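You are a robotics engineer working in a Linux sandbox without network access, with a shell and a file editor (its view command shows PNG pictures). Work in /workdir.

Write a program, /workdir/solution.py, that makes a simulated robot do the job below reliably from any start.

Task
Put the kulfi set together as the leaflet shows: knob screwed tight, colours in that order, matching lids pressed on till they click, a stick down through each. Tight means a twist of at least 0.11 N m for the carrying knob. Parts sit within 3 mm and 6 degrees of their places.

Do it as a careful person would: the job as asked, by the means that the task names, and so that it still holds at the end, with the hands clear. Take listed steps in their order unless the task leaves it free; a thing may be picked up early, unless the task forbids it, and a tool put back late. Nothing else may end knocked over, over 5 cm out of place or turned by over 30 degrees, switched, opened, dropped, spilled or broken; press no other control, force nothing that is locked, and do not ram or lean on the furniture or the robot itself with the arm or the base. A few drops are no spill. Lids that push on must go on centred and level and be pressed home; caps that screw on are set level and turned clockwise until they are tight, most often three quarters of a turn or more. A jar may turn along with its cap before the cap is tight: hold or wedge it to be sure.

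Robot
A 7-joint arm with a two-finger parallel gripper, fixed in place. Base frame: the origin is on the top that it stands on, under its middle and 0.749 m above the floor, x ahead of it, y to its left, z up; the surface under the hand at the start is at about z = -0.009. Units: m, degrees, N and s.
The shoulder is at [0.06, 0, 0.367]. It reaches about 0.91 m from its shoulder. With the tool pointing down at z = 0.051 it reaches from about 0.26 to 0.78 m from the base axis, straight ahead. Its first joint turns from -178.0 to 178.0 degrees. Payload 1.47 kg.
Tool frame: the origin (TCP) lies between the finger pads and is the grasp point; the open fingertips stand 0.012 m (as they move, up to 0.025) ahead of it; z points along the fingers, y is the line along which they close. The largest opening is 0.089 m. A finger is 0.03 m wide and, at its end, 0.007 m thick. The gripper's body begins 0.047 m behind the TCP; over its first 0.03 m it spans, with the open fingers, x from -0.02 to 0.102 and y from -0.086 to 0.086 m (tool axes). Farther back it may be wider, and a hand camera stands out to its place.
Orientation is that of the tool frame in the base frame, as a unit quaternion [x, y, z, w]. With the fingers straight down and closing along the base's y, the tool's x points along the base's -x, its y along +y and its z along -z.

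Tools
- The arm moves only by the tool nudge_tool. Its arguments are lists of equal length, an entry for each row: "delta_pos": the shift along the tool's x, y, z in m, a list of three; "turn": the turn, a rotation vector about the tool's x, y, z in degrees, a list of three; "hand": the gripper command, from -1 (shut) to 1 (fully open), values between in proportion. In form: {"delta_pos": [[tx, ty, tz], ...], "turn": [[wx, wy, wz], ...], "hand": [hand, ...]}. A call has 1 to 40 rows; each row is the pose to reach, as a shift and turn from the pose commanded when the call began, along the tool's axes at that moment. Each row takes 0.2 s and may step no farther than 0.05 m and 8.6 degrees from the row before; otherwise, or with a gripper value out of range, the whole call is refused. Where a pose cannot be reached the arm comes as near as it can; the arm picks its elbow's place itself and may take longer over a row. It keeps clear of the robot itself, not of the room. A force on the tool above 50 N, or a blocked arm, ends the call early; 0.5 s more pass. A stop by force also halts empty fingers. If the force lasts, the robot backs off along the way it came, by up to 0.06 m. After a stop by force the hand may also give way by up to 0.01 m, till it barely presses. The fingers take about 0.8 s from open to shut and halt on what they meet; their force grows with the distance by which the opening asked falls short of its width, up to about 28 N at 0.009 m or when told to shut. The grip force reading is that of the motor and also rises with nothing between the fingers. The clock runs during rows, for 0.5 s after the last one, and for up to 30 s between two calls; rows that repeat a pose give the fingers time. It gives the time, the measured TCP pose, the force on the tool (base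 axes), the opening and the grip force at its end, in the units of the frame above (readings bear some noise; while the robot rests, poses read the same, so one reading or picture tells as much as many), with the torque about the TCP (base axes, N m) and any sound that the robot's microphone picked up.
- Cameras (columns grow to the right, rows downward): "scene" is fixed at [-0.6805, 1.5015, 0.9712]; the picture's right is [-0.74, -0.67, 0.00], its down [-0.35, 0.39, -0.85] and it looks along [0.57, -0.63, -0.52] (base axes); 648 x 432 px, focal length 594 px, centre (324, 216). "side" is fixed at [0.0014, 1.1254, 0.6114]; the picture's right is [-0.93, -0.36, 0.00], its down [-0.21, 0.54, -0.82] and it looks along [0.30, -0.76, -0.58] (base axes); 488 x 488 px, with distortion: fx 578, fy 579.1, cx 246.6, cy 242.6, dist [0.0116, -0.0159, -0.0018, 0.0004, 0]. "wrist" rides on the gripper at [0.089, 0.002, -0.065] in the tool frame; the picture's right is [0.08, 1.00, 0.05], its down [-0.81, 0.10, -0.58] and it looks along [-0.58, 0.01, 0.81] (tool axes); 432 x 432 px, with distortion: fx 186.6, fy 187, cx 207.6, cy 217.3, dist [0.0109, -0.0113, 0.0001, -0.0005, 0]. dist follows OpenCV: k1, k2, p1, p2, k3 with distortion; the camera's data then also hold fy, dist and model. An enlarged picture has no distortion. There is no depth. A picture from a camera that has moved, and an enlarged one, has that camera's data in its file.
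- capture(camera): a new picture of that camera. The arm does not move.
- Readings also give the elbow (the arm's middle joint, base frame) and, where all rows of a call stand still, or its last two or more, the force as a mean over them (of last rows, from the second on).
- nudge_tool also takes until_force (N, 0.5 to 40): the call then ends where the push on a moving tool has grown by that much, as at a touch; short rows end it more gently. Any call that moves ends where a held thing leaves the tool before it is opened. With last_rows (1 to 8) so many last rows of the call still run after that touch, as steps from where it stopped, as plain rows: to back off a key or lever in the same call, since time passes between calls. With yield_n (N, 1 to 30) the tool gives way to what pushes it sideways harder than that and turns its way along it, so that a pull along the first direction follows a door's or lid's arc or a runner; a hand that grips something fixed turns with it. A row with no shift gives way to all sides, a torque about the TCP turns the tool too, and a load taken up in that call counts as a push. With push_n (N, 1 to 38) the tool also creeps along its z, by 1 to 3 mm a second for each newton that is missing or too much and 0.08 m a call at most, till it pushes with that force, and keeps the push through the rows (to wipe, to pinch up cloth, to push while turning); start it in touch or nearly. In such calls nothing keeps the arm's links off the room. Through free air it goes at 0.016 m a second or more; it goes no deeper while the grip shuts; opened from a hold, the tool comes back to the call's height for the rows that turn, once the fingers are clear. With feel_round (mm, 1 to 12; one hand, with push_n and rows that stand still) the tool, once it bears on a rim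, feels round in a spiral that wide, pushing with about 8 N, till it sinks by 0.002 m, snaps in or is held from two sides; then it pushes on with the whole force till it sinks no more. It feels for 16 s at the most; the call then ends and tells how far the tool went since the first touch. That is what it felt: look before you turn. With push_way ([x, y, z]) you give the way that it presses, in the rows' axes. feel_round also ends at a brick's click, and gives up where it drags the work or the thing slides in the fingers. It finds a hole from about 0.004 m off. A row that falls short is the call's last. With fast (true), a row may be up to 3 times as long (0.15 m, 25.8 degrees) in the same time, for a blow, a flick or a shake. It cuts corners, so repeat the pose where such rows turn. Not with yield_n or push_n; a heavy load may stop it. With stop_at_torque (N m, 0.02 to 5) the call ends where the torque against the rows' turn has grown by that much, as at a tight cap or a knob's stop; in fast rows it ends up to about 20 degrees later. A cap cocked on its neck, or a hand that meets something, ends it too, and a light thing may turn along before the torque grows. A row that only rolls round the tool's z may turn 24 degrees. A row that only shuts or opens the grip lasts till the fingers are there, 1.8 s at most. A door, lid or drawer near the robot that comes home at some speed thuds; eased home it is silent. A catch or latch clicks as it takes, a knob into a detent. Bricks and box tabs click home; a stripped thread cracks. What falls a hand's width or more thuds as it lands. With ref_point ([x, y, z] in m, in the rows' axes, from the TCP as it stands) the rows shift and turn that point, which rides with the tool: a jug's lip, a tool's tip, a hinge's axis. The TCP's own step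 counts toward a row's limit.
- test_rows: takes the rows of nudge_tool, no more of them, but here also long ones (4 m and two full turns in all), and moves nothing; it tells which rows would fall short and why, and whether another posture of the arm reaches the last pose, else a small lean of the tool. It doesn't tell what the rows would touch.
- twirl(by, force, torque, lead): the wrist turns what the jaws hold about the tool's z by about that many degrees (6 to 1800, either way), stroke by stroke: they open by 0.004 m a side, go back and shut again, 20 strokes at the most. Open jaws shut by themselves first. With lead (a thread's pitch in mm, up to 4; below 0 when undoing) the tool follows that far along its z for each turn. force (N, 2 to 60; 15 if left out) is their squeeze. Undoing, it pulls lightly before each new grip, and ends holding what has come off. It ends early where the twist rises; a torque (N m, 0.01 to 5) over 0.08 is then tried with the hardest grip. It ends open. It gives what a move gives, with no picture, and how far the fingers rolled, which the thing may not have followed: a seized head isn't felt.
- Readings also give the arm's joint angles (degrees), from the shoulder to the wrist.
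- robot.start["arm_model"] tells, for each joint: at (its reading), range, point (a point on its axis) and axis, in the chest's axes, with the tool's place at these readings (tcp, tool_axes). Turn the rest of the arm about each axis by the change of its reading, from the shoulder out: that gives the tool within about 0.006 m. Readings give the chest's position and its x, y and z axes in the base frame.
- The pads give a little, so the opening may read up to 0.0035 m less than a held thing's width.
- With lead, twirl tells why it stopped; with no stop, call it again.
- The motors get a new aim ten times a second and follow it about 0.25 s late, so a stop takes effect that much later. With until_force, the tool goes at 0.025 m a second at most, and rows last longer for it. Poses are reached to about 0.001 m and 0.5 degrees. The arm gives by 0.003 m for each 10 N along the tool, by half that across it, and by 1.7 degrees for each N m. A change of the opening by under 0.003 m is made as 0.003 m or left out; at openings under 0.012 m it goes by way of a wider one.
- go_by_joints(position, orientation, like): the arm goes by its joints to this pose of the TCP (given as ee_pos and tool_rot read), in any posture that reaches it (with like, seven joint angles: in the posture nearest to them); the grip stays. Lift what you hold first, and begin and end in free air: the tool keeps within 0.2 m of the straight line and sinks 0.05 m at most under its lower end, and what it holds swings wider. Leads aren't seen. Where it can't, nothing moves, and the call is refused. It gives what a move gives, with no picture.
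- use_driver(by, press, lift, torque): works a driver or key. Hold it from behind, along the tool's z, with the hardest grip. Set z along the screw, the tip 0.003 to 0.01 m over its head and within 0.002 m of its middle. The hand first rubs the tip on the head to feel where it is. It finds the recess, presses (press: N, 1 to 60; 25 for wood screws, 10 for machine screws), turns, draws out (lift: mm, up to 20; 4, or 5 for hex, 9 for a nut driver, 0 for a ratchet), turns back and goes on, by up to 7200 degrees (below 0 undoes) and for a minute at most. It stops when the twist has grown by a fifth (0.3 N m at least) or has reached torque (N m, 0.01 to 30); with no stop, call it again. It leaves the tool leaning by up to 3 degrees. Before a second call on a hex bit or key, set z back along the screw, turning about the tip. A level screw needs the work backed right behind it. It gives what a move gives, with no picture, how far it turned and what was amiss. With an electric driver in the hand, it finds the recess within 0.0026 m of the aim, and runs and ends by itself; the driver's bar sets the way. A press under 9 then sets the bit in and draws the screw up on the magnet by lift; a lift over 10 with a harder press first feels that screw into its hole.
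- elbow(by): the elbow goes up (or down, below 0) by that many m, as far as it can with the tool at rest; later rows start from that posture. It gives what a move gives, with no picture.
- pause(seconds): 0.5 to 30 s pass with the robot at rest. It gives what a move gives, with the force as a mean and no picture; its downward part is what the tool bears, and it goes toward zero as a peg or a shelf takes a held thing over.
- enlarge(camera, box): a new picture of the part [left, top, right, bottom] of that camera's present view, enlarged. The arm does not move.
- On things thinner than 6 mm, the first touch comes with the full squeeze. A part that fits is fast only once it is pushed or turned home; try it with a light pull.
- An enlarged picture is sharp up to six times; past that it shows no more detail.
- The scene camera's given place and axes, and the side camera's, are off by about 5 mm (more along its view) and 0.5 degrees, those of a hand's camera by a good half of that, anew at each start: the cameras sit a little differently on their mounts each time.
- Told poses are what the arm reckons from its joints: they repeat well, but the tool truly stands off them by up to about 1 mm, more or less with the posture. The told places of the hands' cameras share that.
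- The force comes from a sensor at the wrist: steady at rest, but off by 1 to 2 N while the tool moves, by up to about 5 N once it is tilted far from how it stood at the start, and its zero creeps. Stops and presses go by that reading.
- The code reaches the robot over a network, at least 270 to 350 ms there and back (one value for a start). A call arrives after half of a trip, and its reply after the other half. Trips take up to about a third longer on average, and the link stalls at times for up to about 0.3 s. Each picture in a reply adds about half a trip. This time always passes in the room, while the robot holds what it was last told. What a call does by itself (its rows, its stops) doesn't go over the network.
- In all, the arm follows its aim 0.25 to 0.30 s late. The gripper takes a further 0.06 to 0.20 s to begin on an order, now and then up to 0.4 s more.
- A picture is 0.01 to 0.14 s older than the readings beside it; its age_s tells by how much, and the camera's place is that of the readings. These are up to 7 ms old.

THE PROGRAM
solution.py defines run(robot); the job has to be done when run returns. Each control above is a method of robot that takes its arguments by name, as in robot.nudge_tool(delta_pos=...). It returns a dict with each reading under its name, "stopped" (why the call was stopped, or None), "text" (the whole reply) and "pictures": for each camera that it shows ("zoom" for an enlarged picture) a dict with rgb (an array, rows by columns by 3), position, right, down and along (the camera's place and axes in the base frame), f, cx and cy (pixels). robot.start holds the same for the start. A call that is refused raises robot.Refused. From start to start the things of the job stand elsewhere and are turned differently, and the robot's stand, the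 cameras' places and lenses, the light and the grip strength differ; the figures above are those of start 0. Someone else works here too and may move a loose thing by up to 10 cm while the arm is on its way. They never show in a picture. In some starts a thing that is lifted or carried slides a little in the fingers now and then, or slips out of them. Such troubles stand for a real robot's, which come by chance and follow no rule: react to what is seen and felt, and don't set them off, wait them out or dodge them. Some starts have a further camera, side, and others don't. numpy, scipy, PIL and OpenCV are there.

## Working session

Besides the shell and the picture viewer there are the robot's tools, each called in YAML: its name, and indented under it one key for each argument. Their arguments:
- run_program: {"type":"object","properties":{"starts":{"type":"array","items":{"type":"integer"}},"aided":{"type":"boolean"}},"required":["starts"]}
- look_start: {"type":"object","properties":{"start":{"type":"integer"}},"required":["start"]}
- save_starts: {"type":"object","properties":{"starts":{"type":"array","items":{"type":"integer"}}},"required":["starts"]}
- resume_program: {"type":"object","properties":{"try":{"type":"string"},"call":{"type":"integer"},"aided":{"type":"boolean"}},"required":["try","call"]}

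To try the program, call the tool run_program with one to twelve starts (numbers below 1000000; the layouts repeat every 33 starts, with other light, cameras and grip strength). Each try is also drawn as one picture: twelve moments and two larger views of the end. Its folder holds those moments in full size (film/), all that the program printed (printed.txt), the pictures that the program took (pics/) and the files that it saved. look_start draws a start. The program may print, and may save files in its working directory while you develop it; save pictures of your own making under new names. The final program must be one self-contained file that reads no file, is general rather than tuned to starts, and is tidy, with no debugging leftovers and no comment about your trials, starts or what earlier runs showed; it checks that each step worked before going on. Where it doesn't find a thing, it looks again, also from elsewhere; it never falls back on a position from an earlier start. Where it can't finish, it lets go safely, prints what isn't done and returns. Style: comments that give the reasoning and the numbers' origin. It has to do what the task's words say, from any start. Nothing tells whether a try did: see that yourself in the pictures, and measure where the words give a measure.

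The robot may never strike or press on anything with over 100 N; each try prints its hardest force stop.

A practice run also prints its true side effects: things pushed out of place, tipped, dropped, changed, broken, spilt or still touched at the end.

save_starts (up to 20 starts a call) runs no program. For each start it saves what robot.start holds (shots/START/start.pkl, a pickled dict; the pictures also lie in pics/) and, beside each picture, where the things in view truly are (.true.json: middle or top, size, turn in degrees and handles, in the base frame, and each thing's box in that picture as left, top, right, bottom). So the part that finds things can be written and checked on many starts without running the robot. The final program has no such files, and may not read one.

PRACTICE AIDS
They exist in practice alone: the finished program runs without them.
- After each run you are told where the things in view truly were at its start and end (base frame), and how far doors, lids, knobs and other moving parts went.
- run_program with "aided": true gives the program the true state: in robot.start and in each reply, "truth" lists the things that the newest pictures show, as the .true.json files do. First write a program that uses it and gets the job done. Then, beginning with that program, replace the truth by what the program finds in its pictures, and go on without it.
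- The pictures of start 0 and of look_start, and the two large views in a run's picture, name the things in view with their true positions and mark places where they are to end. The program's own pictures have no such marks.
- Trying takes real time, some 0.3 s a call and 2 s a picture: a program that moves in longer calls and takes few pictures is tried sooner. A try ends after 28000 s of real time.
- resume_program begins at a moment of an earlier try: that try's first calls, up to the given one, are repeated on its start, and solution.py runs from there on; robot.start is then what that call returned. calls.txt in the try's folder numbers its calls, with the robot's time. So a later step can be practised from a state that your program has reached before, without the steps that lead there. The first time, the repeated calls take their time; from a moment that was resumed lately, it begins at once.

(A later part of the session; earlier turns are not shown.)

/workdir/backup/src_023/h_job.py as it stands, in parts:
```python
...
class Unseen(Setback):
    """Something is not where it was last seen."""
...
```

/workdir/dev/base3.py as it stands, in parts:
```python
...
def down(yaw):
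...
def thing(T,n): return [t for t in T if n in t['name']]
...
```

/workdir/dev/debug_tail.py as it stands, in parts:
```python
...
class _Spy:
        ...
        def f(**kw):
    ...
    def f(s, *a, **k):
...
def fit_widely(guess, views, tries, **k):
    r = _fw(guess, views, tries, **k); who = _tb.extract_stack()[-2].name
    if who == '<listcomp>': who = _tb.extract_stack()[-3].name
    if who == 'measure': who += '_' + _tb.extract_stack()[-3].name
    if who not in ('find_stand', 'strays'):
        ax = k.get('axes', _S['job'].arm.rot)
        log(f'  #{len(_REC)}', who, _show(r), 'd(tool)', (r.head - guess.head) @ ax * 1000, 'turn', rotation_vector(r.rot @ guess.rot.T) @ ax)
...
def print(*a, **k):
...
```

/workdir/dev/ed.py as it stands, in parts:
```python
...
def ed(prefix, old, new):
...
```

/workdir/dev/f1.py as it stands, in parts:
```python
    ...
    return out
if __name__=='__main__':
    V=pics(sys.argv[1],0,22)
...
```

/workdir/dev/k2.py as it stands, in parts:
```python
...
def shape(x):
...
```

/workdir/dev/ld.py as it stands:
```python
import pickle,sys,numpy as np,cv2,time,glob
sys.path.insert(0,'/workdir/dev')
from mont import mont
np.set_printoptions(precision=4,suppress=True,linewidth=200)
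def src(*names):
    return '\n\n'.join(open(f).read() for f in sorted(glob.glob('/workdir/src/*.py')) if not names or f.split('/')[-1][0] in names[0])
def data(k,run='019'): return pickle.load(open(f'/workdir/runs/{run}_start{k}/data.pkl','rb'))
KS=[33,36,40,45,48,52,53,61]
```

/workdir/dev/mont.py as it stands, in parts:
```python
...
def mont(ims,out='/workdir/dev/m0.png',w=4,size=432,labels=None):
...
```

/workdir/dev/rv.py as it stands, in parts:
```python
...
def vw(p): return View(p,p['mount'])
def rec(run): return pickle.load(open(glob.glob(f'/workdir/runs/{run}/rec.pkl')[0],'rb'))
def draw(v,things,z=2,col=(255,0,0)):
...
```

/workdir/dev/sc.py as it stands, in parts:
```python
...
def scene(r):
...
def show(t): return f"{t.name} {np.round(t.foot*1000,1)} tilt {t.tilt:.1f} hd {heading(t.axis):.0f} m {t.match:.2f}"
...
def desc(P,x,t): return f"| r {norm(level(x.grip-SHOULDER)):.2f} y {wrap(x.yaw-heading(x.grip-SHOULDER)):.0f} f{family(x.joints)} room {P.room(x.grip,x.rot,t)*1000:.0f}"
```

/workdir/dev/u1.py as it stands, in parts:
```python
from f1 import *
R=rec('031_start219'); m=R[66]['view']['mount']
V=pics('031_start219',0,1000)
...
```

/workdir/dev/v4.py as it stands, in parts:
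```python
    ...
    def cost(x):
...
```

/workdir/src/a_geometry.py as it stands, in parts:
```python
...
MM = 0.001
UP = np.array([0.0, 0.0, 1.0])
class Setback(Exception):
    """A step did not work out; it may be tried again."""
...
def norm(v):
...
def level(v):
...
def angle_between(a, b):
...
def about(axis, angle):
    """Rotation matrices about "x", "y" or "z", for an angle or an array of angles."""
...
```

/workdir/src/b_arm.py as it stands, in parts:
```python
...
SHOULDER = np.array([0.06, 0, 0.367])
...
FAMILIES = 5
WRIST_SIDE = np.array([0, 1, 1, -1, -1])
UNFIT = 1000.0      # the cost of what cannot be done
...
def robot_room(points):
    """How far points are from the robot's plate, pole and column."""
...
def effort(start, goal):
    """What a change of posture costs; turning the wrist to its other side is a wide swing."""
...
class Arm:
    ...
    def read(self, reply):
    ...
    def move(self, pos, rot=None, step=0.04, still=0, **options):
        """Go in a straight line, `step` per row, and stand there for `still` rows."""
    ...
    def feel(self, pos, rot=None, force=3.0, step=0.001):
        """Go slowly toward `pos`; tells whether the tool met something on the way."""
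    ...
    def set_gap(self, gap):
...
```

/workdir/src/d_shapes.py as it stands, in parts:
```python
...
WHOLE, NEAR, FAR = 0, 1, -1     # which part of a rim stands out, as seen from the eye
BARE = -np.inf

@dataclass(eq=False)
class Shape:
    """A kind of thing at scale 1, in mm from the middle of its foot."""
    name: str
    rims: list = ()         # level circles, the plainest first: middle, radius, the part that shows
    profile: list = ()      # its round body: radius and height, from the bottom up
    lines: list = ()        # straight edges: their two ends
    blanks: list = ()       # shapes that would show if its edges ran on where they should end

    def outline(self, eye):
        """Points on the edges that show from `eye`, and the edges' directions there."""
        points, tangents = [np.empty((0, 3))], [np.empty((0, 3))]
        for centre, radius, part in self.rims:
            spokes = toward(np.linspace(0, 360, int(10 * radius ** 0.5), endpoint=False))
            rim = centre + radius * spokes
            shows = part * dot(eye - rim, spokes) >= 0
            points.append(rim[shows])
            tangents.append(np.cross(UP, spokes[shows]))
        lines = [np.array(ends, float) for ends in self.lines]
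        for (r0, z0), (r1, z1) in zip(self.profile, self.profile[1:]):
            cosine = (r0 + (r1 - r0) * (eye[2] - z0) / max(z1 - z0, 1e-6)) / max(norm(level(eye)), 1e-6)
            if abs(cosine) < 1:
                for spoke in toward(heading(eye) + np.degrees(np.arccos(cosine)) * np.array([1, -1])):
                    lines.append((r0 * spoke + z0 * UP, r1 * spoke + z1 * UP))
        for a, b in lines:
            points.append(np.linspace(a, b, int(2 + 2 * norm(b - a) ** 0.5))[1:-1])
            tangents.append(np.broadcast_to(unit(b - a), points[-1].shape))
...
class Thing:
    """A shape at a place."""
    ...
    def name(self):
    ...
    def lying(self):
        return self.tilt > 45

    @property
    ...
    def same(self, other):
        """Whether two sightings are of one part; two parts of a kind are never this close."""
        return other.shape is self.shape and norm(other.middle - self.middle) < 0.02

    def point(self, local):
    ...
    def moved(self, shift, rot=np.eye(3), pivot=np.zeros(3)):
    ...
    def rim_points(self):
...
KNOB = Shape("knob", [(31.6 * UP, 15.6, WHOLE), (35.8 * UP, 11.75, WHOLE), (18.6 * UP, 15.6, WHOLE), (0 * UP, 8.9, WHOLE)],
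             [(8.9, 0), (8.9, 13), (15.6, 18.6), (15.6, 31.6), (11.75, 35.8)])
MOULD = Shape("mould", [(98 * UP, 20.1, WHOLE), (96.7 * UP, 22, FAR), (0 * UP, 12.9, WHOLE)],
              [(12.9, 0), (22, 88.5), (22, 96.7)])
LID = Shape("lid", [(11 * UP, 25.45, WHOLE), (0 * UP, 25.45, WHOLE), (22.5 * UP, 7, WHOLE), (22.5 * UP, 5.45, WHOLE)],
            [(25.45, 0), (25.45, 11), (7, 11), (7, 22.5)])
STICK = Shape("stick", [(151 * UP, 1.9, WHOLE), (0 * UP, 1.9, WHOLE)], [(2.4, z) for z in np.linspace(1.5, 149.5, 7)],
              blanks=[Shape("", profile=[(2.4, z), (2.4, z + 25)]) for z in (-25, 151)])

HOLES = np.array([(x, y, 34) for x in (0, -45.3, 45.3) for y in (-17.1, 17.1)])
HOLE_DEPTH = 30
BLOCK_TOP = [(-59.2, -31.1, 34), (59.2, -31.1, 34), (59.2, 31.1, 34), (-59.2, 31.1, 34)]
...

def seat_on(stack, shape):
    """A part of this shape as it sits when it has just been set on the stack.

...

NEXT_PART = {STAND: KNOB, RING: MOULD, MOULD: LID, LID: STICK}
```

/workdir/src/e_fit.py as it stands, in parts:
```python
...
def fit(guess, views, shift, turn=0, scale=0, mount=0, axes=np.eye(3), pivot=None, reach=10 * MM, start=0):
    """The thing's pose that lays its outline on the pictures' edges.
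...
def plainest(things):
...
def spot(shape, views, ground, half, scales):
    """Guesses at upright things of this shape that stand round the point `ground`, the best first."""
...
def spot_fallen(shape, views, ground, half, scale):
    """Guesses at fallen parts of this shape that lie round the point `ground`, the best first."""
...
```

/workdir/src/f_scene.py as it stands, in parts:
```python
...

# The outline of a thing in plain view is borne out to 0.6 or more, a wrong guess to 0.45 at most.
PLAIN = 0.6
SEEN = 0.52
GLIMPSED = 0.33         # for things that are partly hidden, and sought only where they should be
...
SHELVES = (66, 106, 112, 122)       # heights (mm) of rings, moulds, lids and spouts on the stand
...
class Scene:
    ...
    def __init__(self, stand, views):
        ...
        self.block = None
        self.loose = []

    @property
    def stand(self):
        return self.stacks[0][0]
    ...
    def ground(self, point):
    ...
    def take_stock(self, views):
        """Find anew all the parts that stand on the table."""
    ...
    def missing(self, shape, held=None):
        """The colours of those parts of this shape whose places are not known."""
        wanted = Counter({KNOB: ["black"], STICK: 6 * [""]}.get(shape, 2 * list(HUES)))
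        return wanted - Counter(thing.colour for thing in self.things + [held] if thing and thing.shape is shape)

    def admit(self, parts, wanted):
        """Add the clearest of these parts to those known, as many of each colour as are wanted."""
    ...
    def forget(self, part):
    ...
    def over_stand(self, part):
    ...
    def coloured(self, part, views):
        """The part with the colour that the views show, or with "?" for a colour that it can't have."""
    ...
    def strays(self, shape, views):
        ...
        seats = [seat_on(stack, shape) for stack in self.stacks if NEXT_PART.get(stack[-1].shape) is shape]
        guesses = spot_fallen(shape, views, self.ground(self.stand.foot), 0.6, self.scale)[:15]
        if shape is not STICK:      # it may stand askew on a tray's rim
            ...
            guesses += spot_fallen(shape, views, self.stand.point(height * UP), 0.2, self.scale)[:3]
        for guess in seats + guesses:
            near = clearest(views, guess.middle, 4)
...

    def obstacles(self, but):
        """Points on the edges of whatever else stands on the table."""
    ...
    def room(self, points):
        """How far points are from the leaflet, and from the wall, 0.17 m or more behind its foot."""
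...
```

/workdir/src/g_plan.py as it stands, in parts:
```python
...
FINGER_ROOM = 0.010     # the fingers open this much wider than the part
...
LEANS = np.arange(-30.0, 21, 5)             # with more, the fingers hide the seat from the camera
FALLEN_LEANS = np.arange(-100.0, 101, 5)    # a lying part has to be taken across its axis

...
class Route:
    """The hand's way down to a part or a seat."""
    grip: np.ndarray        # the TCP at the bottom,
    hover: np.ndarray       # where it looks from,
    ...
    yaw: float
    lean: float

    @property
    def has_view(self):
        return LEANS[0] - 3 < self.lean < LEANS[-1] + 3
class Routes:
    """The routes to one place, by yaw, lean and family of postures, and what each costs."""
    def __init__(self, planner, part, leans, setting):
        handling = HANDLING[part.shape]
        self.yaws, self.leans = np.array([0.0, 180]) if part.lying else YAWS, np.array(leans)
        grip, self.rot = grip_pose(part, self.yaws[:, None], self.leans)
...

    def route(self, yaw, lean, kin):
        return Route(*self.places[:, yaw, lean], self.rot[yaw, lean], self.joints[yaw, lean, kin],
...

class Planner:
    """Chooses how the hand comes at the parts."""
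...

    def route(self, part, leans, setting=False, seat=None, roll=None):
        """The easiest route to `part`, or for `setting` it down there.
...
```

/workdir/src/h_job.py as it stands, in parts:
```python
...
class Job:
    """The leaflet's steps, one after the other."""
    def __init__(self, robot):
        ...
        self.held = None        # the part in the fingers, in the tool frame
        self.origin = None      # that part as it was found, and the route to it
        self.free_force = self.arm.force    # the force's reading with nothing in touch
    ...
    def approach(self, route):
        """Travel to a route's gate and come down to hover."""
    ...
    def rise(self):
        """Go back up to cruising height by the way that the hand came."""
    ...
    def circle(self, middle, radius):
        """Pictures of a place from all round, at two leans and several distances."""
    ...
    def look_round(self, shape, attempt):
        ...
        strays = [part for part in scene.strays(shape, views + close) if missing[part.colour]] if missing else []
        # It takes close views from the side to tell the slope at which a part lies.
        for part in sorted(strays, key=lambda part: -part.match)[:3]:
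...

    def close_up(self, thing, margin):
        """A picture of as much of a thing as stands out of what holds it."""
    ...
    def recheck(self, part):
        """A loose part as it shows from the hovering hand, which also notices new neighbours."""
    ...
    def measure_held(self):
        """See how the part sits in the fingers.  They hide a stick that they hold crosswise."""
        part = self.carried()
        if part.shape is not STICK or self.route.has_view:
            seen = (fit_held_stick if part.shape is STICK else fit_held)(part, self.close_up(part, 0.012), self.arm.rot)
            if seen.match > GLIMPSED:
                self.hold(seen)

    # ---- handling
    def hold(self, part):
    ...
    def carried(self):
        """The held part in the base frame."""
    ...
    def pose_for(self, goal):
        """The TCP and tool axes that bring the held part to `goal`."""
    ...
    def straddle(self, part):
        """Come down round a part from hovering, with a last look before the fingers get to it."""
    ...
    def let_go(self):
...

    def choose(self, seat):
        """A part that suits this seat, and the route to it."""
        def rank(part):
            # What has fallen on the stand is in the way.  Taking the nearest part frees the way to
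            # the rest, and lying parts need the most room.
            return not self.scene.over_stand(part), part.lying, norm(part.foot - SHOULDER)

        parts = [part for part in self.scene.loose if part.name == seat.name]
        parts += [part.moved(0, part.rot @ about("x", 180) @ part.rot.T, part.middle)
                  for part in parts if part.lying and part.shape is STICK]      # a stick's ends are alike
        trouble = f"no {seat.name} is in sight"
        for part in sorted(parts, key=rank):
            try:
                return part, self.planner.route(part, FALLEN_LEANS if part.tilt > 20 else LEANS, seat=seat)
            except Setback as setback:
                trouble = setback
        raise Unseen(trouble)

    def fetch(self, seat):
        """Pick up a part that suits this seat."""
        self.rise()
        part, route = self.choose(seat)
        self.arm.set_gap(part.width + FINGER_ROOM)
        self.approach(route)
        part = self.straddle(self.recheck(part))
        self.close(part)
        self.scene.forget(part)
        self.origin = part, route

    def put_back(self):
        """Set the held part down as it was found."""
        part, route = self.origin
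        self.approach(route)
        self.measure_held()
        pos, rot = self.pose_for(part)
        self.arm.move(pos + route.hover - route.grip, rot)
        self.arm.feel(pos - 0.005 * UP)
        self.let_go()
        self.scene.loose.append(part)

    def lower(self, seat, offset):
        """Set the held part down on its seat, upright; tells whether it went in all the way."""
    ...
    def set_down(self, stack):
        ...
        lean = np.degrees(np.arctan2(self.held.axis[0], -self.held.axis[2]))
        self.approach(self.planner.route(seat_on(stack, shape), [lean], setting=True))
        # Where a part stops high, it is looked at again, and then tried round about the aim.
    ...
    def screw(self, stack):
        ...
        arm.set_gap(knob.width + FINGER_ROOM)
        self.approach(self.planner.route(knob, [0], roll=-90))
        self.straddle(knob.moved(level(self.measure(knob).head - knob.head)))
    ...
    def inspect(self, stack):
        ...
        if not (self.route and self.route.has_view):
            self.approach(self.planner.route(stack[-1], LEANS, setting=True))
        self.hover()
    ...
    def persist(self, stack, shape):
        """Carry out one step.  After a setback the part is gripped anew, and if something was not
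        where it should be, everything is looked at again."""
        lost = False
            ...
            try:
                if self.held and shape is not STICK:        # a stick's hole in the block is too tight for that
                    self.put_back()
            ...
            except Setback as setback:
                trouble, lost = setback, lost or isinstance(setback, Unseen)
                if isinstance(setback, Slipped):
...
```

View /workdir/dev/m0.png

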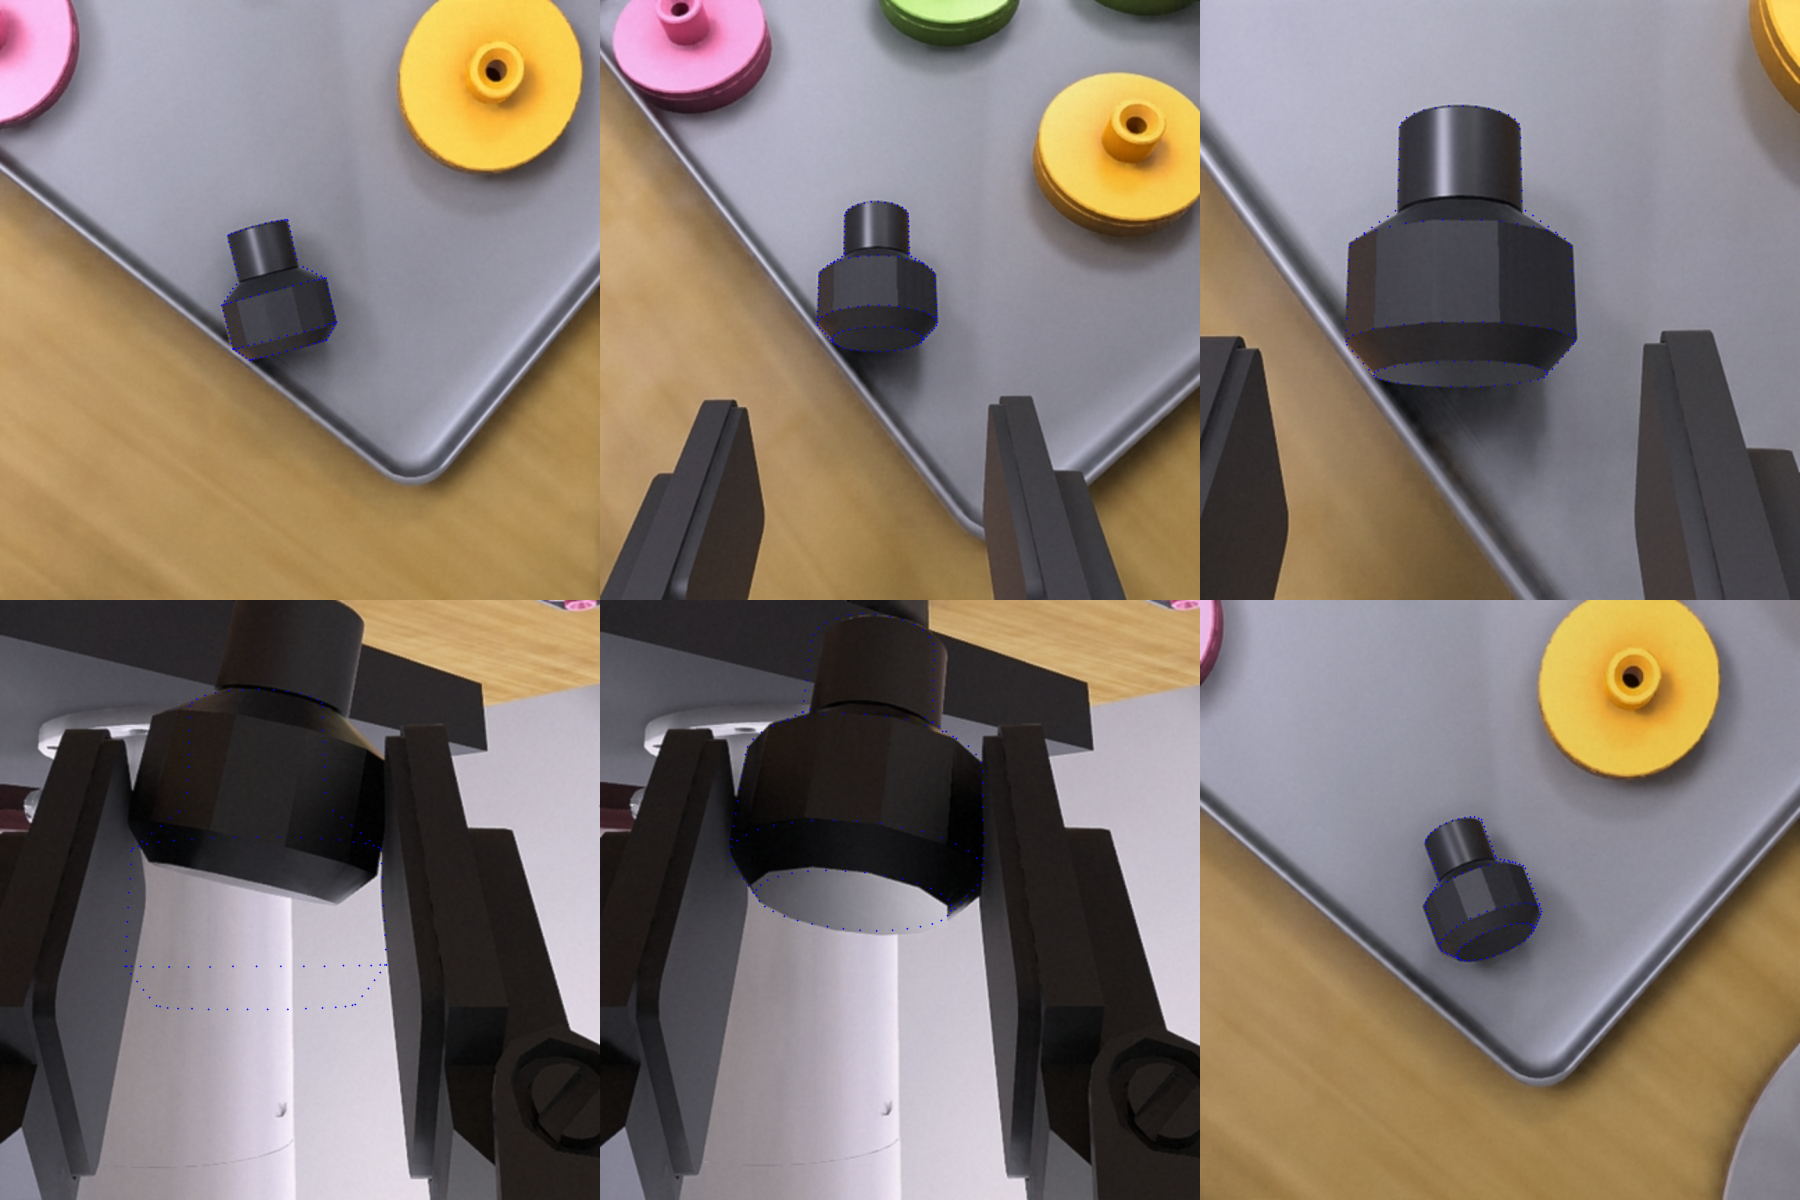

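```bash
cd /workdir/dev; cat ../src/b_arm.py; cat chaos_tail.py sc.py
```

```text
# ----------------------------------------------------------------------------------- kinematics

# The links of robot.start["arm_model"] with every joint turned back to zero.  The joints then turn
# about z and y by turns.
SHOULDER = np.array([0.06, 0, 0.367])
UPPER_ARM = np.array([0.0525, 0, 0.293])
FOREARM = np.array([-0.0775, 0, 0.3425])
WRIST_TO_TCP = np.array([-0.076, 0, 0.247])
JOINT_LOW = np.array([-175, -116, -175, -3, -175, -95, -175])
JOINT_HIGH = np.array([175, 118, 175, 181, 175, 178, 175])

# The robot's own stand, triangulated from the fixed cameras: a plate with a pole on it.
PLATE_LOW, PLATE_HIGH = np.array([-0.14, -0.135, -1]), np.array([0.138, 0.215, 0.1])
POLE = np.array([-0.101, 0.166, 0])
COLUMN_RADIUS = 0.063
PLATE_CORNERS = np.array([(-0.14, -0.135, 0.1), (0.138, -0.135, 0.1), (0.138, 0.215, 0.1), (-0.14, 0.215, 0.1)])
ROBOT_EDGES = np.concatenate(
    [*np.linspace(PLATE_CORNERS, np.roll(PLATE_CORNERS, 1, axis=0), 30)]
    + [level(SHOULDER) + z * UP + COLUMN_RADIUS * toward(np.arange(-150, 151, 15)) for z in np.arange(0.12, 0.43, 0.03)])

# The wrist stands 76 mm beside the tool's axis.  Usually it is on the shoulder's side (family 0),
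# and the folded elbow then keeps an upright tool 0.215 m from the first joint.  With the wrist
# turned to the far side the tool comes in to 0.14 m.  Families 1 to 4 are those postures, by the
# signs of joints 5 and 2.  Straight moves stay within a family.
FAMILIES = 5
WRIST_SIDE = np.array([0, 1, 1, -1, -1])
UNFIT = 1000.0      # the cost of what cannot be done


def forward(joints):
    """For joint angles (..., 7): the TCP, the tool's axes, and the places of the elbow, of its
    housing (70 mm to one side) and of the wrist."""
    q = np.moveaxis(joints, -1, 0)
    upper = about("z", q[0]) @ about("y", q[1]) @ about("z", q[2])
    fore = upper @ about("y", q[3])
    hand = fore @ about("z", q[4]) @ about("y", q[5])
    elbow = SHOULDER + upper @ UPPER_ARM
    wrist = elbow + fore @ FOREARM
    limbs = np.stack([elbow, elbow - 0.07 * upper[..., 1], wrist])
    return wrist + hand @ WRIST_TO_TCP, hand @ about("z", q[6] + 180), limbs


def postures(pos, rot):
    """Joint angles (..., n, 7) that reach the poses, NaN where there are none.

    The last joint is tried in steps.  That fixes the wrist's centre; its distance from the shoulder
    gives the elbow's angle, its direction joints 5 and 6, and the shoulder makes up the rest.
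    """
    def pitch(v):
        return np.degrees(np.arctan2(v[..., 0], v[..., 2]))

    q7 = np.arange(-170.0, 171, 10)
    wrist = rot[..., None, :, :] @ about("z", 180 - q7)
    centre = apply(inverse(wrist), pos[..., None, :] - SHOULDER) - WRIST_TO_TCP
    a, b = norm(UPPER_ARM), norm(FOREARM)
    with np.errstate(invalid="ignore"):
        bend = np.degrees(np.arccos((dot(centre, centre) - a * a - b * b) / (2 * a * b)))
        q4 = bend + pitch(UPPER_ARM) - pitch(FOREARM)
        span = about("y", -q4) @ UPPER_ARM + FOREARM
        twist = np.degrees(np.arcsin(-centre[..., 1] / span[..., 0]))
    found = []
    for q5 in (twist, wrap(180 - twist)):
        q6 = wrap(pitch(apply(about("z", -q5), span)) - pitch(centre))
        upper = wrist @ about("y", -q6) @ about("z", -q5) @ about("y", -q4)
        for sign in (1, -1):
            q1, q3 = heading(sign * upper[..., 2]), heading(sign * upper[..., 2, :] * [-1, 1, 1])
            q2 = sign * angle_between(upper[..., 2], UP)
            found.append(np.stack([q1, q2, q3, q4, q5, q6, q7 + 0 * q4], axis=-1))
    return np.concatenate(found, axis=-2)


def family(joints):
    return np.where(abs(joints[..., 4]) <= 90, 0, 1 + (joints[..., 1] > 0) + 2 * (joints[..., 4] < 0))


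def robot_room(points):
    """How far points are from the robot's plate, pole and column."""
    plate = np.maximum(PLATE_LOW - points, points - PLATE_HIGH).max(axis=-1)
    column = np.maximum(norm(level(points - SHOULDER)) - COLUMN_RADIUS, points[..., 2] - 0.43)
    return np.min([plate, column, norm(level(points) - POLE) - 0.04], axis=0)


def arm_room(joints):
    """How far the elbow and the wrist stay from the pole, and the hand from the shoulder."""
    pos, rot, limbs = forward(joints)
    housing = SHOULDER + 0.055 * toward(joints[..., 0] + 90)
    hand = pos - 0.08 * rot[..., 2] - housing
    return np.minimum(norm(level(limbs) - POLE).min(axis=0) - 0.115, np.maximum(norm(level(hand)), hand[..., 2]) - 0.155)


def strain(joints):
    """How awkward postures are: near the joints' ends, twisted, or with the elbow hanging low."""
    spare = np.minimum(joints - JOINT_LOW, JOINT_HIGH - joints)
    spare[..., 3] = np.minimum(spare[..., 3], joints[..., 3] - 30)      # the elbow is straight at 23
    cost = np.sum(np.maximum(1 - spare / 30, 0) ** 3, axis=-1) * 4
    cost += np.sin(np.radians(joints[..., 4])) ** 2
    cost += np.maximum(abs(joints[..., 1]) - 60, 0) / 40
    room = arm_room(joints)
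    cost += np.maximum(1 - room / 0.04, 0)
    possible = (spare.min(axis=-1) > 3) & (room > 0)
    possible &= (family(joints) > 0) | (abs(joints[..., 2]) <= 90) & (joints[..., 5] > 0)
    return np.where(possible, cost, UNFIT)


def easiest(pos, rot):
    """For each family, the strain (..., FAMILIES) and the joint angles of its easiest posture."""
    joints = postures(pos, rot)
    member = family(joints)[..., None, :] == np.arange(FAMILIES)[:, None]
    cost = np.where(member, strain(joints)[..., None, :], UNFIT)
    return cost.min(axis=-1), np.take_along_axis(joints, cost.argmin(axis=-1)[..., None], axis=-2)


def effort(start, goal):
    """What a change of posture costs; turning the wrist to its other side is a wide swing."""
    turned = abs(WRIST_SIDE[family(start)] - WRIST_SIDE[family(goal)])
    return np.nan_to_num(abs(goal - start) @ [1, 0, 1, 0, 0, 0, 0.2]) / 400 + 0.7 * turned


# ------------------------------------------------------------------------------------------ arm

FULL_GAP = 0.089


def finger_reach(gap):
    """How far the fingertips stand ahead of the TCP.  They swing on 52 mm links, which gives the
    stated 0.012 m when open and 0.025 m at the most."""
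    return 0.025 - 0.052 + np.sqrt(0.052 ** 2 - (gap / 2 - 0.01) ** 2)


class Arm:
    """Moves the robot in the base frame and keeps its latest readings."""

    def __init__(self, robot):
        self.robot = robot
        self.held_width = None      # the opening at which a part is held
        self.heard = ""
        self.read(robot.start)
        self.gap = self.opening     # the opening asked
        self.aim, self.aim_rot = self.pos, self.rot     # the pose asked, from which rows count

    def read(self, reply):
        self.pos = np.array(reply["ee_pos"])
        self.rot = Rotation.from_quat(reply["tool_rot"]).as_matrix()
        self.joints = np.array(reply["joint angles"])
        self.force = np.array(reply.get("mean force", reply["force"]))
        self.moment = np.array(reply["moment"])
        self.opening = reply["finger_gap"]
        self.heard += str(reply.get("heard", ""))

    def check_hold(self, stop=None):
        if self.held_width and (self.opening < self.held_width - 2 * MM or "left the tool" in str(stop)):
            self.held_width = None
            raise Slipped("it slipped out of the fingers")

    def rows(self, shifts, turns):
        hand = float(np.clip(2 * self.gap / FULL_GAP - 1, -1, 1))
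        return dict(delta_pos=np.asarray(shifts, float).tolist(),
                    turn=np.asarray(turns, float).tolist(), hand=[hand] * len(shifts))

    def nudge(self, shift, turn, count, still=0, **options):
        """Shift and turn in the tool's axes.  Tells whether a stop asked for in `options` came."""
        share = np.minimum(np.arange(1, count + still + 1) / count, 1)[:, None]
        start, way = self.aim, self.aim_rot @ shift
        reply = self.robot.nudge_tool(**self.rows(share * shift, share * turn), **options)
        self.read(reply)
        stop = reply["stopped"] or ""
        short = "out of reach" in reply["text"]
        if "row's line" in stop:
            self.aim = start + unit(way) * dot(self.pos - start, unit(way))
        elif stop or short:
            self.aim, self.aim_rot = self.pos, self.rot
        else:
            self.aim = start + way
            self.aim_rot = self.aim_rot @ Rotation.from_rotvec(turn, degrees=True).as_matrix()
        self.check_hold(stop)
        if short or stop and "asked" not in stop:
            raise Setback(stop or "the arm fell short of a pose")
        return bool(stop)

    def move(self, pos, rot=None, step=0.04, still=0, **options):
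        """Go in a straight line, `step` per row, and stand there for `still` rows."""
        shift = (pos - self.aim) @ self.aim_rot
        turn = np.zeros(3) if rot is None else rotation_vector(self.aim_rot.T @ rot)
        count = int(np.clip(np.ceil(max(norm(shift) / step, norm(turn) / 8)), 1, 40 - still))
        return self.nudge(shift, turn, count, still, **options)

    def feel(self, pos, rot=None, force=3.0, step=0.001):
        """Go slowly toward `pos`; tells whether the tool met something on the way."""
        return self.move(pos, rot, step, until_force=force)

    def roll(self, angle, step=20, advance=0.0, still=0, **options):
        """Turn about the tool's z, clockwise as the hand sees it, `step` per row."""
        return self.nudge(advance * UP, angle * UP, int(abs(angle) / step) + 1, still, **options)

    def set_gap(self, gap):
        self.gap, self.held_width = gap, None
        self.move(self.aim, still=1)

    def rest(self):
        """Let the arm's swaying die down, so that pictures and readings agree."""
        self.read(self.robot.pause(seconds=0.5))
        self.check_hold()

    def reaches(self, places, rot):
        """Whether straight moves through these places are within reach from the present posture."""
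        turns = [rotation_vector(self.aim_rot.T @ rot)] * len(places)
        reply = self.robot.test_rows(**self.rows((np.array(places) - self.aim) @ self.aim_rot, turns))
        return "fall short" not in reply["text"]

    def swing_to(self, joints, halvings=6):
        """Go straight in joint space, in pieces short enough for go_by_joints to take."""
        path, rots, _ = forward(np.linspace(self.joints, joints, 13))
        reply = None
        if norm(path - np.linspace(path[0], path[-1], 13)).max() < 0.12:
            with contextlib.suppress(self.robot.Refused):
                reply = self.robot.go_by_joints(position=path[-1].tolist(), like=joints.tolist(),
                                                orientation=Rotation.from_matrix(rots[-1]).as_quat().tolist())
        if reply is None:
            if not halvings:
                raise Setback("the arm finds no way there")
            self.swing_to((self.joints + joints) / 2, halvings - 1)
            self.swing_to(joints, halvings - 1)
            return
        self.read(reply)
        self.aim, self.aim_rot = (self.pos, self.rot) if reply["stopped"] else (path[-1], rots[-1])
        self.check_hold(reply["stopped"])
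        if reply["stopped"]:
            raise Setback(reply["stopped"])

    def detour(self, goal, outline, room):
        """A posture to pass on the way to `goal`, or None where the direct way is clear.

        `outline` are points of the hand and its load in the tool frame; `room` gives the clearance
        of points in the base frame.
        """
        share = np.linspace(0, 1, 9)[:, None, None]
        offsets = np.random.default_rng(0).normal(size=(400, 7)) * np.linspace(0, 25, 400)[:, None]
        vias = np.clip((self.joints + goal) / 2 + offsets, JOINT_LOW + 3, JOINT_HIGH - 3)
        paths = np.concatenate([self.joints + share * (vias - self.joints), vias + share * (goal - vias)])
        pos, rot, _ = forward(paths)
        clear = np.minimum(room(pos[..., None, :] + outline @ inverse(rot)).min(axis=-1), arm_room(paths))
        lack = np.maximum(min(0, clear[0, 0] - 0.005, clear[-1, 0] - 0.005) - clear.min(axis=0), 0)
        best = np.argmin(50 * lack + norm(np.diff(pos, axis=0)).sum(axis=0) + norm(offsets) / 100)
        return vias[best] if lack[0] > lack[best] else None

    def travel(self, goal, outline, room):
        """Go through free air to the posture `goal`."""
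        legs = [goal]
        if WRIST_SIDE[family(self.joints)] != WRIST_SIDE[family(goal)]:
            # The wrist turns over with the hand in line with the forearm.  Drawn back and raised, the
            # hand then stays within 0.4 m of the shoulder; facing left, the elbow misses the pole.
            facing = np.clip(heading(self.pos - SHOULDER), 15, 80)
            legs = [np.array([facing, -70, 0, 150, q[4], 0, q[6]]) for q in (self.joints, goal)] + legs
        for leg in legs:
            via = self.detour(leg, outline, room)
            if via is not None:
                self.swing_to(via)
            self.swing_to(leg)




# ======== chaos: drop one part of each kind on purpose
_rng = np.random.default_rng()
_DROP = {KNOB: int(_rng.integers(0, 2)), MOULD: int(_rng.integers(0, 6)), LID: int(_rng.integers(0, 5)), STICK: int(_rng.integers(0, 4))}
_sd = Job.set_down
def _set_down(s, stack):
    shape = s.held.shape; _DROP[shape] -= 1
    if _DROP[shape] != -1: return _sd(s, stack)
    arm = s.arm; phase = _rng.choice(['low', 'low', 'hover', 'mid', 'seat'])
    if phase == 'low': arm.move(arm.aim + (_rng.uniform(0.01, 0.05) + 0.02 * (shape is STICK)) * unit(s.route.hover - s.route.grip), step=0.012)
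    elif phase == 'hover': s.hover()
    else:
        route = s.planner.route(seat_on(stack, shape), [s.route.lean], setting=True)
        if phase == 'mid' and family(route.joints) == family(arm.joints):
            s.rise(); s.travel((route.joints + arm.joints) / 2)
        else: s.approach(route)
    print('DROP', shape.name, phase, np.round(s.carried().foot * 1000))
    gap, width = arm.gap, arm.held_width
    arm.set_gap(s.held.width + 0.008); arm.rest(); arm.gap = gap; arm.held_width = None
    raise Slipped('dropped')
Job.set_down = _set_down
_ps = Job.persist
def _persist(s, stack, shape):
    if NEXT_PART.get(stack[-1].shape) is not shape and stack[-1].shape is not shape: return
    try: _ps(s, stack, shape)
    except Setback as e:
        print('FAILED', shape.name, e)
        if s.held: raise
Job.persist = _persist
ATTEMPTS = 5
def _si(s, *a):
    Exception.__init__(s, *a); log('SETBACK', type(s).__name__, *a)
Setback.__init__ = _si
from rv import *
def scene(r):
    S=Scene.__new__(Scene); fix=lambda t: replace(t,sunk=BARE if t.sunk<0 else t.sunk)
    S.stacks=[[fix(th(t)) for t in k] for k in r['stacks']]; S.white=r['white']; S.leaflet=fix(th(r['leaflet']))
    S.scale=S.stand.scale; S.table=S.stand.foot[2]; S.loose=[]; S.block=None; S.step_colours=list(HUES)
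    return S,[vw(p) for p in r['views']]
def show(t): return f"{t.name} {np.round(t.foot*1000,1)} tilt {t.tilt:.1f} hd {heading(t.axis):.0f} m {t.match:.2f}"
class A: joints=np.array([30,0,0,110,0,70,0.])
def desc(P,x,t): return f"| r {norm(level(x.grip-SHOULDER)):.2f} y {wrap(x.yaw-heading(x.grip-SHOULDER)):.0f} f{family(x.joints)} room {P.room(x.grip,x.rot,t)*1000:.0f}"
```

```bash
cd /workdir/dev; cat > u2.py <<'E'
from rv import *
C=[vw(p) for p in pickle.load(open('up.pkl','rb'))]
def cup(ri=22.7,zf=15.8,rh=3,ro=25.45,zt=11.5):
    return Shape("lid", [(22.5 * UP, ro, WHOLE), (22.5 * UP, ri, WHOLE), (zt * UP, 25.45, WHOLE), (zf*UP, rh, WHOLE)], [(7,0),(7,zt),(25.45,zt),(25.45,zf)])
S=cup()
best=plainest(fit(Thing(S,np.array([0.483,0.161,0.012])-0.017*(about('z',h)@about('y',32))[:,2],1.049,about('z',h)@about('y',32)),C[:5],3*MM,8) for h in range(0,360,30))
print(best.foot,best.tilt,best.match,best.bottom)
for k,vals in dict(ri=[21.8,22.1,22.4,22.7,23,23.3],zf=[13.8,14.3,14.8,15.3,15.8,16.3],rh=[2.6,2.9,3.2,3.5],zt=[10.5,11,11.5,12,12.5]).items():
    print(k,[(v,round(fit(replace(best,shape=cup(**{k:v})),C[:5],MM,2,reach=2*MM).match,3)) for v in vals])
mont([draw(v,[best],4)[500:1230,500:1230] for v in C[:3]],w=3,size=500)
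E
python3 u2.py
```

```text
[ 0.4879  0.1554 -0.0029] 31.726628319610683 0.8693611367752424 -0.006623843215377099
ri [(21.8, np.float64(0.813)), (22.1, np.float64(0.852)), (22.4, np.float64(0.871)), (22.7, np.float64(0.869)), (23, np.float64(0.854)), (23.3, np.float64(0.837))]
zf [(13.8, np.float64(0.838)), (14.3, np.float64(0.856)), (14.8, np.float64(0.874)), (15.3, np.float64(0.877)), (15.8, np.float64(0.869)), (16.3, np.float64(0.854))]
rh [(2.6, np.float64(0.849)), (2.9, np.float64(0.866)), (3.2, np.float64(0.872)), (3.5, np.float64(0.873))]
zt [(10.5, np.float64(0.845)), (11, np.float64(0.861)), (11.5, np.float64(0.869)), (12, np.float64(0.871)), (12.5, np.float64(0.861))]
```

```bash
cd /workdir/dev; python3 - <<'E'
from ed import ed
ed('d','''        return self.tilt > 45
''','''        return self.tilt > 25
''')
ed('d','''return other.shape is self.shape and norm''','''return other.shape.name == self.shape.name and norm''')
ed('d','''
HOLES = np.array''','''# A knob or lid that has fallen on its head looks different and is gripped differently.
UPTURNED = {
    KNOB: Shape("knob", [(17.2 * UP, 15.6, WHOLE), (4.2 * UP, 15.6, WHOLE), (35.8 * UP, 8.9, WHOLE)],
                [(radius, 35.8 - z) for radius, z in KNOB.profile[::-1]]),
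    LID: Shape("lid", [(22.5 * UP, 25.45, WHOLE), (22.5 * UP, 22.5, WHOLE), (11.5 * UP, 25.45, WHOLE), (15.1 * UP, 3.3, WHOLE)],
               [(7, 0), (7, 11.5), (25.45, 11.5), (25.45, 15.1)])}

HOLES = np.array''')
s=open('/workdir/src/d_shapes.py').read()
a=s.index('@dataclass\nclass Handling'); b=s.index('def seat_on')
s=s[:a]+'''@dataclass
class Handling:
    """How a part is gripped and where it goes, in mm."""
    waist: float        # the height at which the pads bear on it
    width: float        # its width there
    depth: float        # how far the fingertips go past that
    squeeze: float = 10     # how far under that width the fingers are told to go
    lift: float = 70        # how high the hand hovers over it, and lifts it straight
    seat: float = 0     # its foot's height over the foot of what carries it
    entry: float = 0    # how deep it goes into or over that
    play: float = 0     # how far off the middle it still goes in
    fallen: float = 0   # the tilt at which it comes to rest after a fall, in degrees
    righted: tuple = ()     # tilts from which it settles more nearly the right way up


# The thin moulds and a lid's skirt get about 15 N; the other parts are solid where they are gripped.
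HANDLING = {
    KNOB: Handling(waist=25, width=31.2, depth=12, lift=75, seat=117.7, entry=6.1, play=0.8, fallen=71),
    MOULD: Handling(waist=92, width=44, depth=12, squeeze=5.5, lift=115, seat=8, entry=58, play=2, fallen=84, righted=(0,)),
    LID: Handling(waist=18, width=14.2, depth=5, seat=91.3, entry=6.7, play=1.5),
    STICK: Handling(waist=134, width=4.8, depth=6, seat=-87, entry=110, play=2.5, fallen=90),
    UPTURNED[KNOB]: Handling(waist=11, width=31.2, depth=8, righted=(105, 90, 80)),
    UPTURNED[LID]: Handling(waist=17, width=50.9, depth=8, squeeze=5.5, fallen=32, righted=(140, 130, 120))}


'''+s[b:]
open('/workdir/src/d_shapes.py','w').write(s)

ed('f','''borne out to 0.6 or more, a wrong guess to 0.45 at most.
PLAIN = 0.6''','''borne out to 0.65 or more, a wrong guess to 0.45 at most.
PLAIN = 0.65''')
ed('f','''if thing and thing.shape is shape)''','''if thing and thing.shape.name == shape.name)''')
s=open('/workdir/src/f_scene.py').read()
a=s.index('        guesses = spot_fallen(shape'); b=s.index('        for guess in seats + guesses')
s=s[:a]+'''        ground, guesses = self.ground(self.stand.foot), []
        for look in filter(None, (shape, UPTURNED.get(shape))):
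            guesses += spot_fallen(look, views, ground, 0.6, self.scale)[:15]
            if shape is not STICK:      # it may stand askew on a tray's rim
                guesses += spot(look, views, ground, 0.6, [self.scale])[:8]
            for height in SHELVES:
                guesses += spot_fallen(look, views, self.stand.point(height * UP), 0.2, self.scale)[:3]
'''+s[b:]
s=s.replace('''    def obstacles(self, but):''','''    def free_poses(self, part, tilt):
        """Poses with this tilt for laying a part down.  The table is known to be free only where it
        lies now and where other parts have been taken from."""
        others = level(self.obstacles(part))
        spots = self.vacated + [part.middle] * (not self.over_stand(part))
        roomy = sorted(spots, key=lambda place: -min(norm(others - level(place)).min(), robot_room(place)))[:4]
        laid = replace(part, rot=about("y", tilt), sunk=BARE)
        laid = laid.moved(-level(laid.middle) - laid.bottom * UP)
        poses = [laid.moved(self.ground(place), turn) for place in roomy for turn in about("z", np.arange(0, 360, 45 if tilt else 360))]
        return [pose for pose in poses if norm(level(pose.rim_points()[::6, None]) - others).min() > 0.015]

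    def obstacles(self, but):''')
s=s.replace('''        self.loose = []

''','''        self.loose = []
        self.vacated = []       # places on the table from which parts have been taken

''')
open('/workdir/src/f_scene.py','w').write(s)

ed('g','''FALLEN_LEANS = np.arange(-100.0, 101, 5) ''','''FALLEN_LEANS = np.arange(-130.0, 131, 5) ''')
ed('g','''    grip: np.ndarray        # the TCP at the bottom,''','''    part: Thing             # as it stands at the bottom
    grip: np.ndarray        # the TCP there,''')
ed('g','''    lean: float

''','''    lean: float
    cost: float

''')
ed('g','''        handling = HANDLING[part.shape]
        self.yaws,''','''        self.part, handling = part, HANDLING[part.shape]
        self.yaws,''')
s=open('/workdir/src/g_plan.py').read()
a=s.index('    def route(self, yaw, lean, kin)'); b=s.index('class Planner')
s=s[:a]+'''    def cheapest(self):
        yaw, lean, kin = np.unravel_index(self.cost.argmin(), self.cost.shape)
        return Route(self.part, *self.places[:, yaw, lean], self.rot[yaw, lean], self.joints[yaw, lean, kin],
                     self.yaws[yaw], self.leans[lean], self.cost.min())


'''+s[b:]
a=s.index('    def route(self, part, leans, setting')
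s=s[:a]+'''    def route(self, poses, leans, setting=False, goals=None, roll=None):
        """The easiest route to a part in any of these poses, or for `setting` it down so.

        A part keeps its lean in the fingers, so with `goals` the lean has to suit one of those poses
        too, and the wrist had best turn over before the part is taken.  With `roll`, the last joint
        is to stand near that angle.
        """
        options = [Routes(self, pose, leans, setting) for pose in poses]
        for routes in options:
            routes.cost += effort(self.arm.joints, routes.joints)
            if goals is not None:
                onward = np.full((len(leans), FAMILIES), UNFIT)
                for goal in goals:
                    onward = np.minimum(onward, Routes(self, goal, leans, True).cost.min(axis=0))
                routes.cost += (onward[:, None] + 3 * abs(WRIST_SIDE[:, None] - WRIST_SIDE)).min(axis=-1)
            if roll is not None:
                routes.cost += np.nan_to_num((routes.joints[..., 6] - roll) / 20) ** 2
        route = min((routes.cheapest() for routes in options), key=lambda route: route.cost)
        if route.cost >= UNFIT:
            raise Setback(f"the hand finds no way to the {route.part.name}")
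        return route
'''
open('/workdir/src/g_plan.py','w').write(s)

s=open('/workdir/src/h_job.py').read()
s=s.replace("# that part as it was found, and the route to it","# the route by which it can be put back")
a=s.index('        # It takes close views from the side'); b=s.index('    def close_up')
s=s[:a]+'''        # It takes close views from the side to tell which way up a part lies, and at what slope.
        for _ in range(3):
            best = plainest(part for part in strays if missing[part.colour])
            close = best and self.circle(best.middle, 0.09)
            if close:
                part = plainest(fit_widely(part, close, 4, shift=2 * MM, turn=3, pivot=part.middle, reach=4 * MM)
                                for part in filter(best.same, strays))
                if part.match > SEEN - 0.05:
                    scene.admit([scene.coloured(part, close)], missing)
            strays = [part for part in strays if best and not best.same(part)]

'''+s[b:]
a=s.index('    def choose('); b=s.index('    def lower(')
s=s[:a]+'''    def choose(self, seat):
        """The route to a part that suits this seat, and the poses to which it can be taken so."""
        def rank(part):
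            # What has fallen on the stand is in the way.  Taking the nearest part frees the way to
            # the rest, and lying parts need the most room.
            return not self.scene.over_stand(part), part.lying, norm(part.foot - SHOULDER)

        def options():
            parts = sorted((part for part in self.scene.loose if part.name == seat.name), key=rank)
            yield from ((part, [seat]) for part in parts if part.shape is seat.shape)
            for part in parts:      # one that lies on its head or hemmed in has to be laid down anew
                for tilt in (*HANDLING[part.shape].righted, HANDLING[part.shape].fallen):
                    yield part, self.scene.free_poses(part, tilt)

        trouble = f"no {seat.name} is in sight"
        for part, goals in options():
            poses = [part]
            if part.lying and part.shape is STICK:      # its ends are alike
                poses.append(part.moved(0, part.rot @ about("x", 180) @ part.rot.T, part.middle))
            try:
                return self.planner.route(poses, LEANS if seat in goals and not part.lying else FALLEN_LEANS, goals=goals), goals
            except Setback as setback:
                trouble = setback
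        raise Unseen(trouble)

    def fetch(self, seat):
        """Pick up a part that suits this seat."""
        self.rise()
        route, goals = self.choose(seat)
        self.arm.set_gap(route.part.width + FINGER_ROOM)
        self.approach(route)
        part = self.straddle(self.recheck(route.part))
        self.close(part)
        self.scene.forget(part)
        self.origin = replace(route, part=part)
        if seat not in goals:
            self.origin = self.planner.route(goals, [route.lean], setting=True)
            self.put_back()
            raise Unseen(f"the {part.name} could only be laid down anew")
        if part.shape is not STICK and not part.tilt:
            self.scene.vacated.append(part.foot)

    def put_back(self):
        """Set the held part down on the table."""
        route = self.origin
        self.approach(route)
        self.measure_held()
        pos, rot = self.pose_for(route.part)
        self.arm.move(pos + route.hover - route.grip, rot)
        self.arm.feel(pos - 0.008 * UP)
        self.let_go()
        self.scene.loose.append(route.part)

'''+s[b:]
s=s.replace("self.planner.route(seat_on(stack, shape), [lean]","self.planner.route([seat_on(stack, shape)], [lean]")
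s=s.replace("self.planner.route(knob, [0]","self.planner.route([knob], [0]")
s=s.replace("self.planner.route(stack[-1], LEANS","self.planner.route(stack[-1:], LEANS")
s=s.replace('''                if self.held and shape is not STICK:        # a stick's hole in the block is too tight for that''','''                if self.held and self.origin.part.sunk != HOLE_DEPTH:       # the block's holes are too tight for that''')
s=s.replace('''lost or isinstance(setback, Unseen)''','''lost or isinstance(setback, Unseen) or attempt % 3 == 2''')
s=s.replace('''After a setback the part is gripped anew, and if something was not
        where it should be, everything is looked at again."""''','''After a setback the part is gripped anew.  If something was not where
        it should be, or setbacks go on, everything is looked at again."""''')
s=s.replace('''        """See how the part sits in the fingers.  They hide a stick that they hold crosswise."""
        part = self.carried()
        if part.shape is not STICK or self.route.has_view:
            seen = (fit_held_stick if part.shape is STICK else fit_held)(part, self.close_up(part, 0.012), self.arm.rot)
            if seen.match > GLIMPSED:
                self.hold(seen)
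''','''        """See how the part sits in the fingers; tells whether that is about as it was gripped."""
        part = self.carried()
        if part.shape is STICK and not self.route.has_view:     # they hide a stick that they hold crosswise
            return True
        seen = (fit_held_stick if part.shape is STICK else fit_held)(part, self.close_up(part, 0.012), self.arm.rot)
        if seen.match > GLIMPSED:
            self.hold(seen)
        return seen.match > GLIMPSED
''')
s=s.replace('''            self.measure_held()
            self.free_force = arm.force
            for offset in offsets:
                if self.lower(seat, 1.2 * MM * handling.play * offset):
                    return seat
''','''            in_sight = self.measure_held()
            self.free_force = arm.force
            for offset in offsets:
                if self.lower(seat, 1.2 * MM * handling.play * offset):
                    return seat
            if not in_sight and shape is not STICK:
                raise Unseen(f"the {shape.name} sits askew in the fingers")
''')
open('/workdir/src/h_job.py','w').write(s)
ed('/workdir/dev/chaos_tail.py','s.planner.route(seat_on(stack, shape),','s.planner.route([seat_on(stack, shape)],')
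ed('/workdir/dev/sc.py','S.loose=[];','S.loose=[]; S.vacated=[];')
ed('/workdir/dev/debug_tail.py',"if who == '<listcomp>': who = _tb.extract_stack()[-3].name","who = [f.name for f in _tb.extract_stack()[:-1] if f.name[0] != '<' and f.name != 'plainest'][-1]")
ed('/workdir/dev/debug_tail.py',"('find_stand', 'strays')","('sight_stand', 'strays')")
E
cat > u3.py <<'E'
from sc import *
def job_at(run,k,shape):
    R=rec(run); S0,V0=scene(R[0]); S0.take_stock(V0)
    S,V=scene(R[k]); S.take_stock(V)
    S.vacated=[p.foot for p in S0.loose if p.shape is not STICK and not any(map(p.same,S.loose))]
    t=time.time(); miss=S.missing(shape); st=[p for p in S.strays(shape,V) if miss[p.colour]]
    for p in st: print('  stray',p.shape is shape,show(p))
    print(time.time()-t)
    J=Job.__new__(Job); J.scene=S; J.planner=Planner(S,A)
    return J,st
def plan(J,part,shape):
    S=J.scene
    S.loose=[p for p in S.loose if not part.same(p)]
    keep=S.loose; S.loose=[replace(p,colour='x') if p.name==part.name else p for p in keep]+[part]
    stack=[k for k in S.stacks if NEXT_PART.get(k[-1].shape) is shape and (shape is STICK or k[0].colour==part.colour)][-1]
    seat=seat_on(stack,shape); t=time.time()
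    try:
        r,g=J.choose(seat); print('pick lean',r.lean,'tilt',round(angle_between(-r.rot[:,2],UP)),desc(J.planner,r,r.part),'direct' if seat in g else len(g),round(time.time()-t,1))
        if seat not in g:
            o=J.planner.route(g,[r.lean],setting=True); print('   lay',show(o.part),'tilt',round(angle_between(-o.rot[:,2],UP)),desc(J.planner,o,o.part))
    except Setback as e: print(e,time.time()-t)
    S.loose=keep
if __name__=='__main__':
    J,st=job_at('031_start219',65,LID); p=plainest(st); plan(J,p,LID)
    plan(J,replace(p,rot=np.eye(3)),LID)
    J.scene.stacks[0].pop()
    plan(J,Thing(UPTURNED[KNOB],p.foot,p.scale,colour='black'),KNOB)
E
python3 u3.py
```

```text
  stray True yellow lid [481.4 162.    2.4] tilt 12.1 hd 125 m 0.50
  stray True yellow lid [481.4 162.1   2.3] tilt 11.4 hd 127 m 0.51
  stray False yellow lid [485.3 155.8   1.5] tilt 30.0 hd 127 m 0.86
  stray False yellow lid [481.  164.   -3.4] tilt 5.2 hd -117 m 0.78
  stray False yellow lid [412.4 -72.4  65.8] tilt 26.2 hd 151 m 0.49
30.353366374969482
pick lean -60.0 tilt 30 | r 0.45 y 160 f0 room 11 32 11.3
   lay yellow lid [480.2 148.   33.4] tilt 120.0 hd 90 m 0.86 tilt 60 | r 0.46 y 157 f0 room 7
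pick lean -30.0 tilt 30 | r 0.45 y -0 f0 room 20 32 25.1
   lay yellow lid [603.6  78.5   2.4] tilt 32.0 hd 180 m 0.86 tilt 2 | r 0.54 y 172 f0 room 20
pick lean -35.0 tilt 35 | r 0.46 y -0 f0 room 3 32 11.6
   lay black knob [485.3 138.1  14.9] tilt 90.0 hd 90 m 0.00 tilt 55 | r 0.45 y 159 f0 room 11
```

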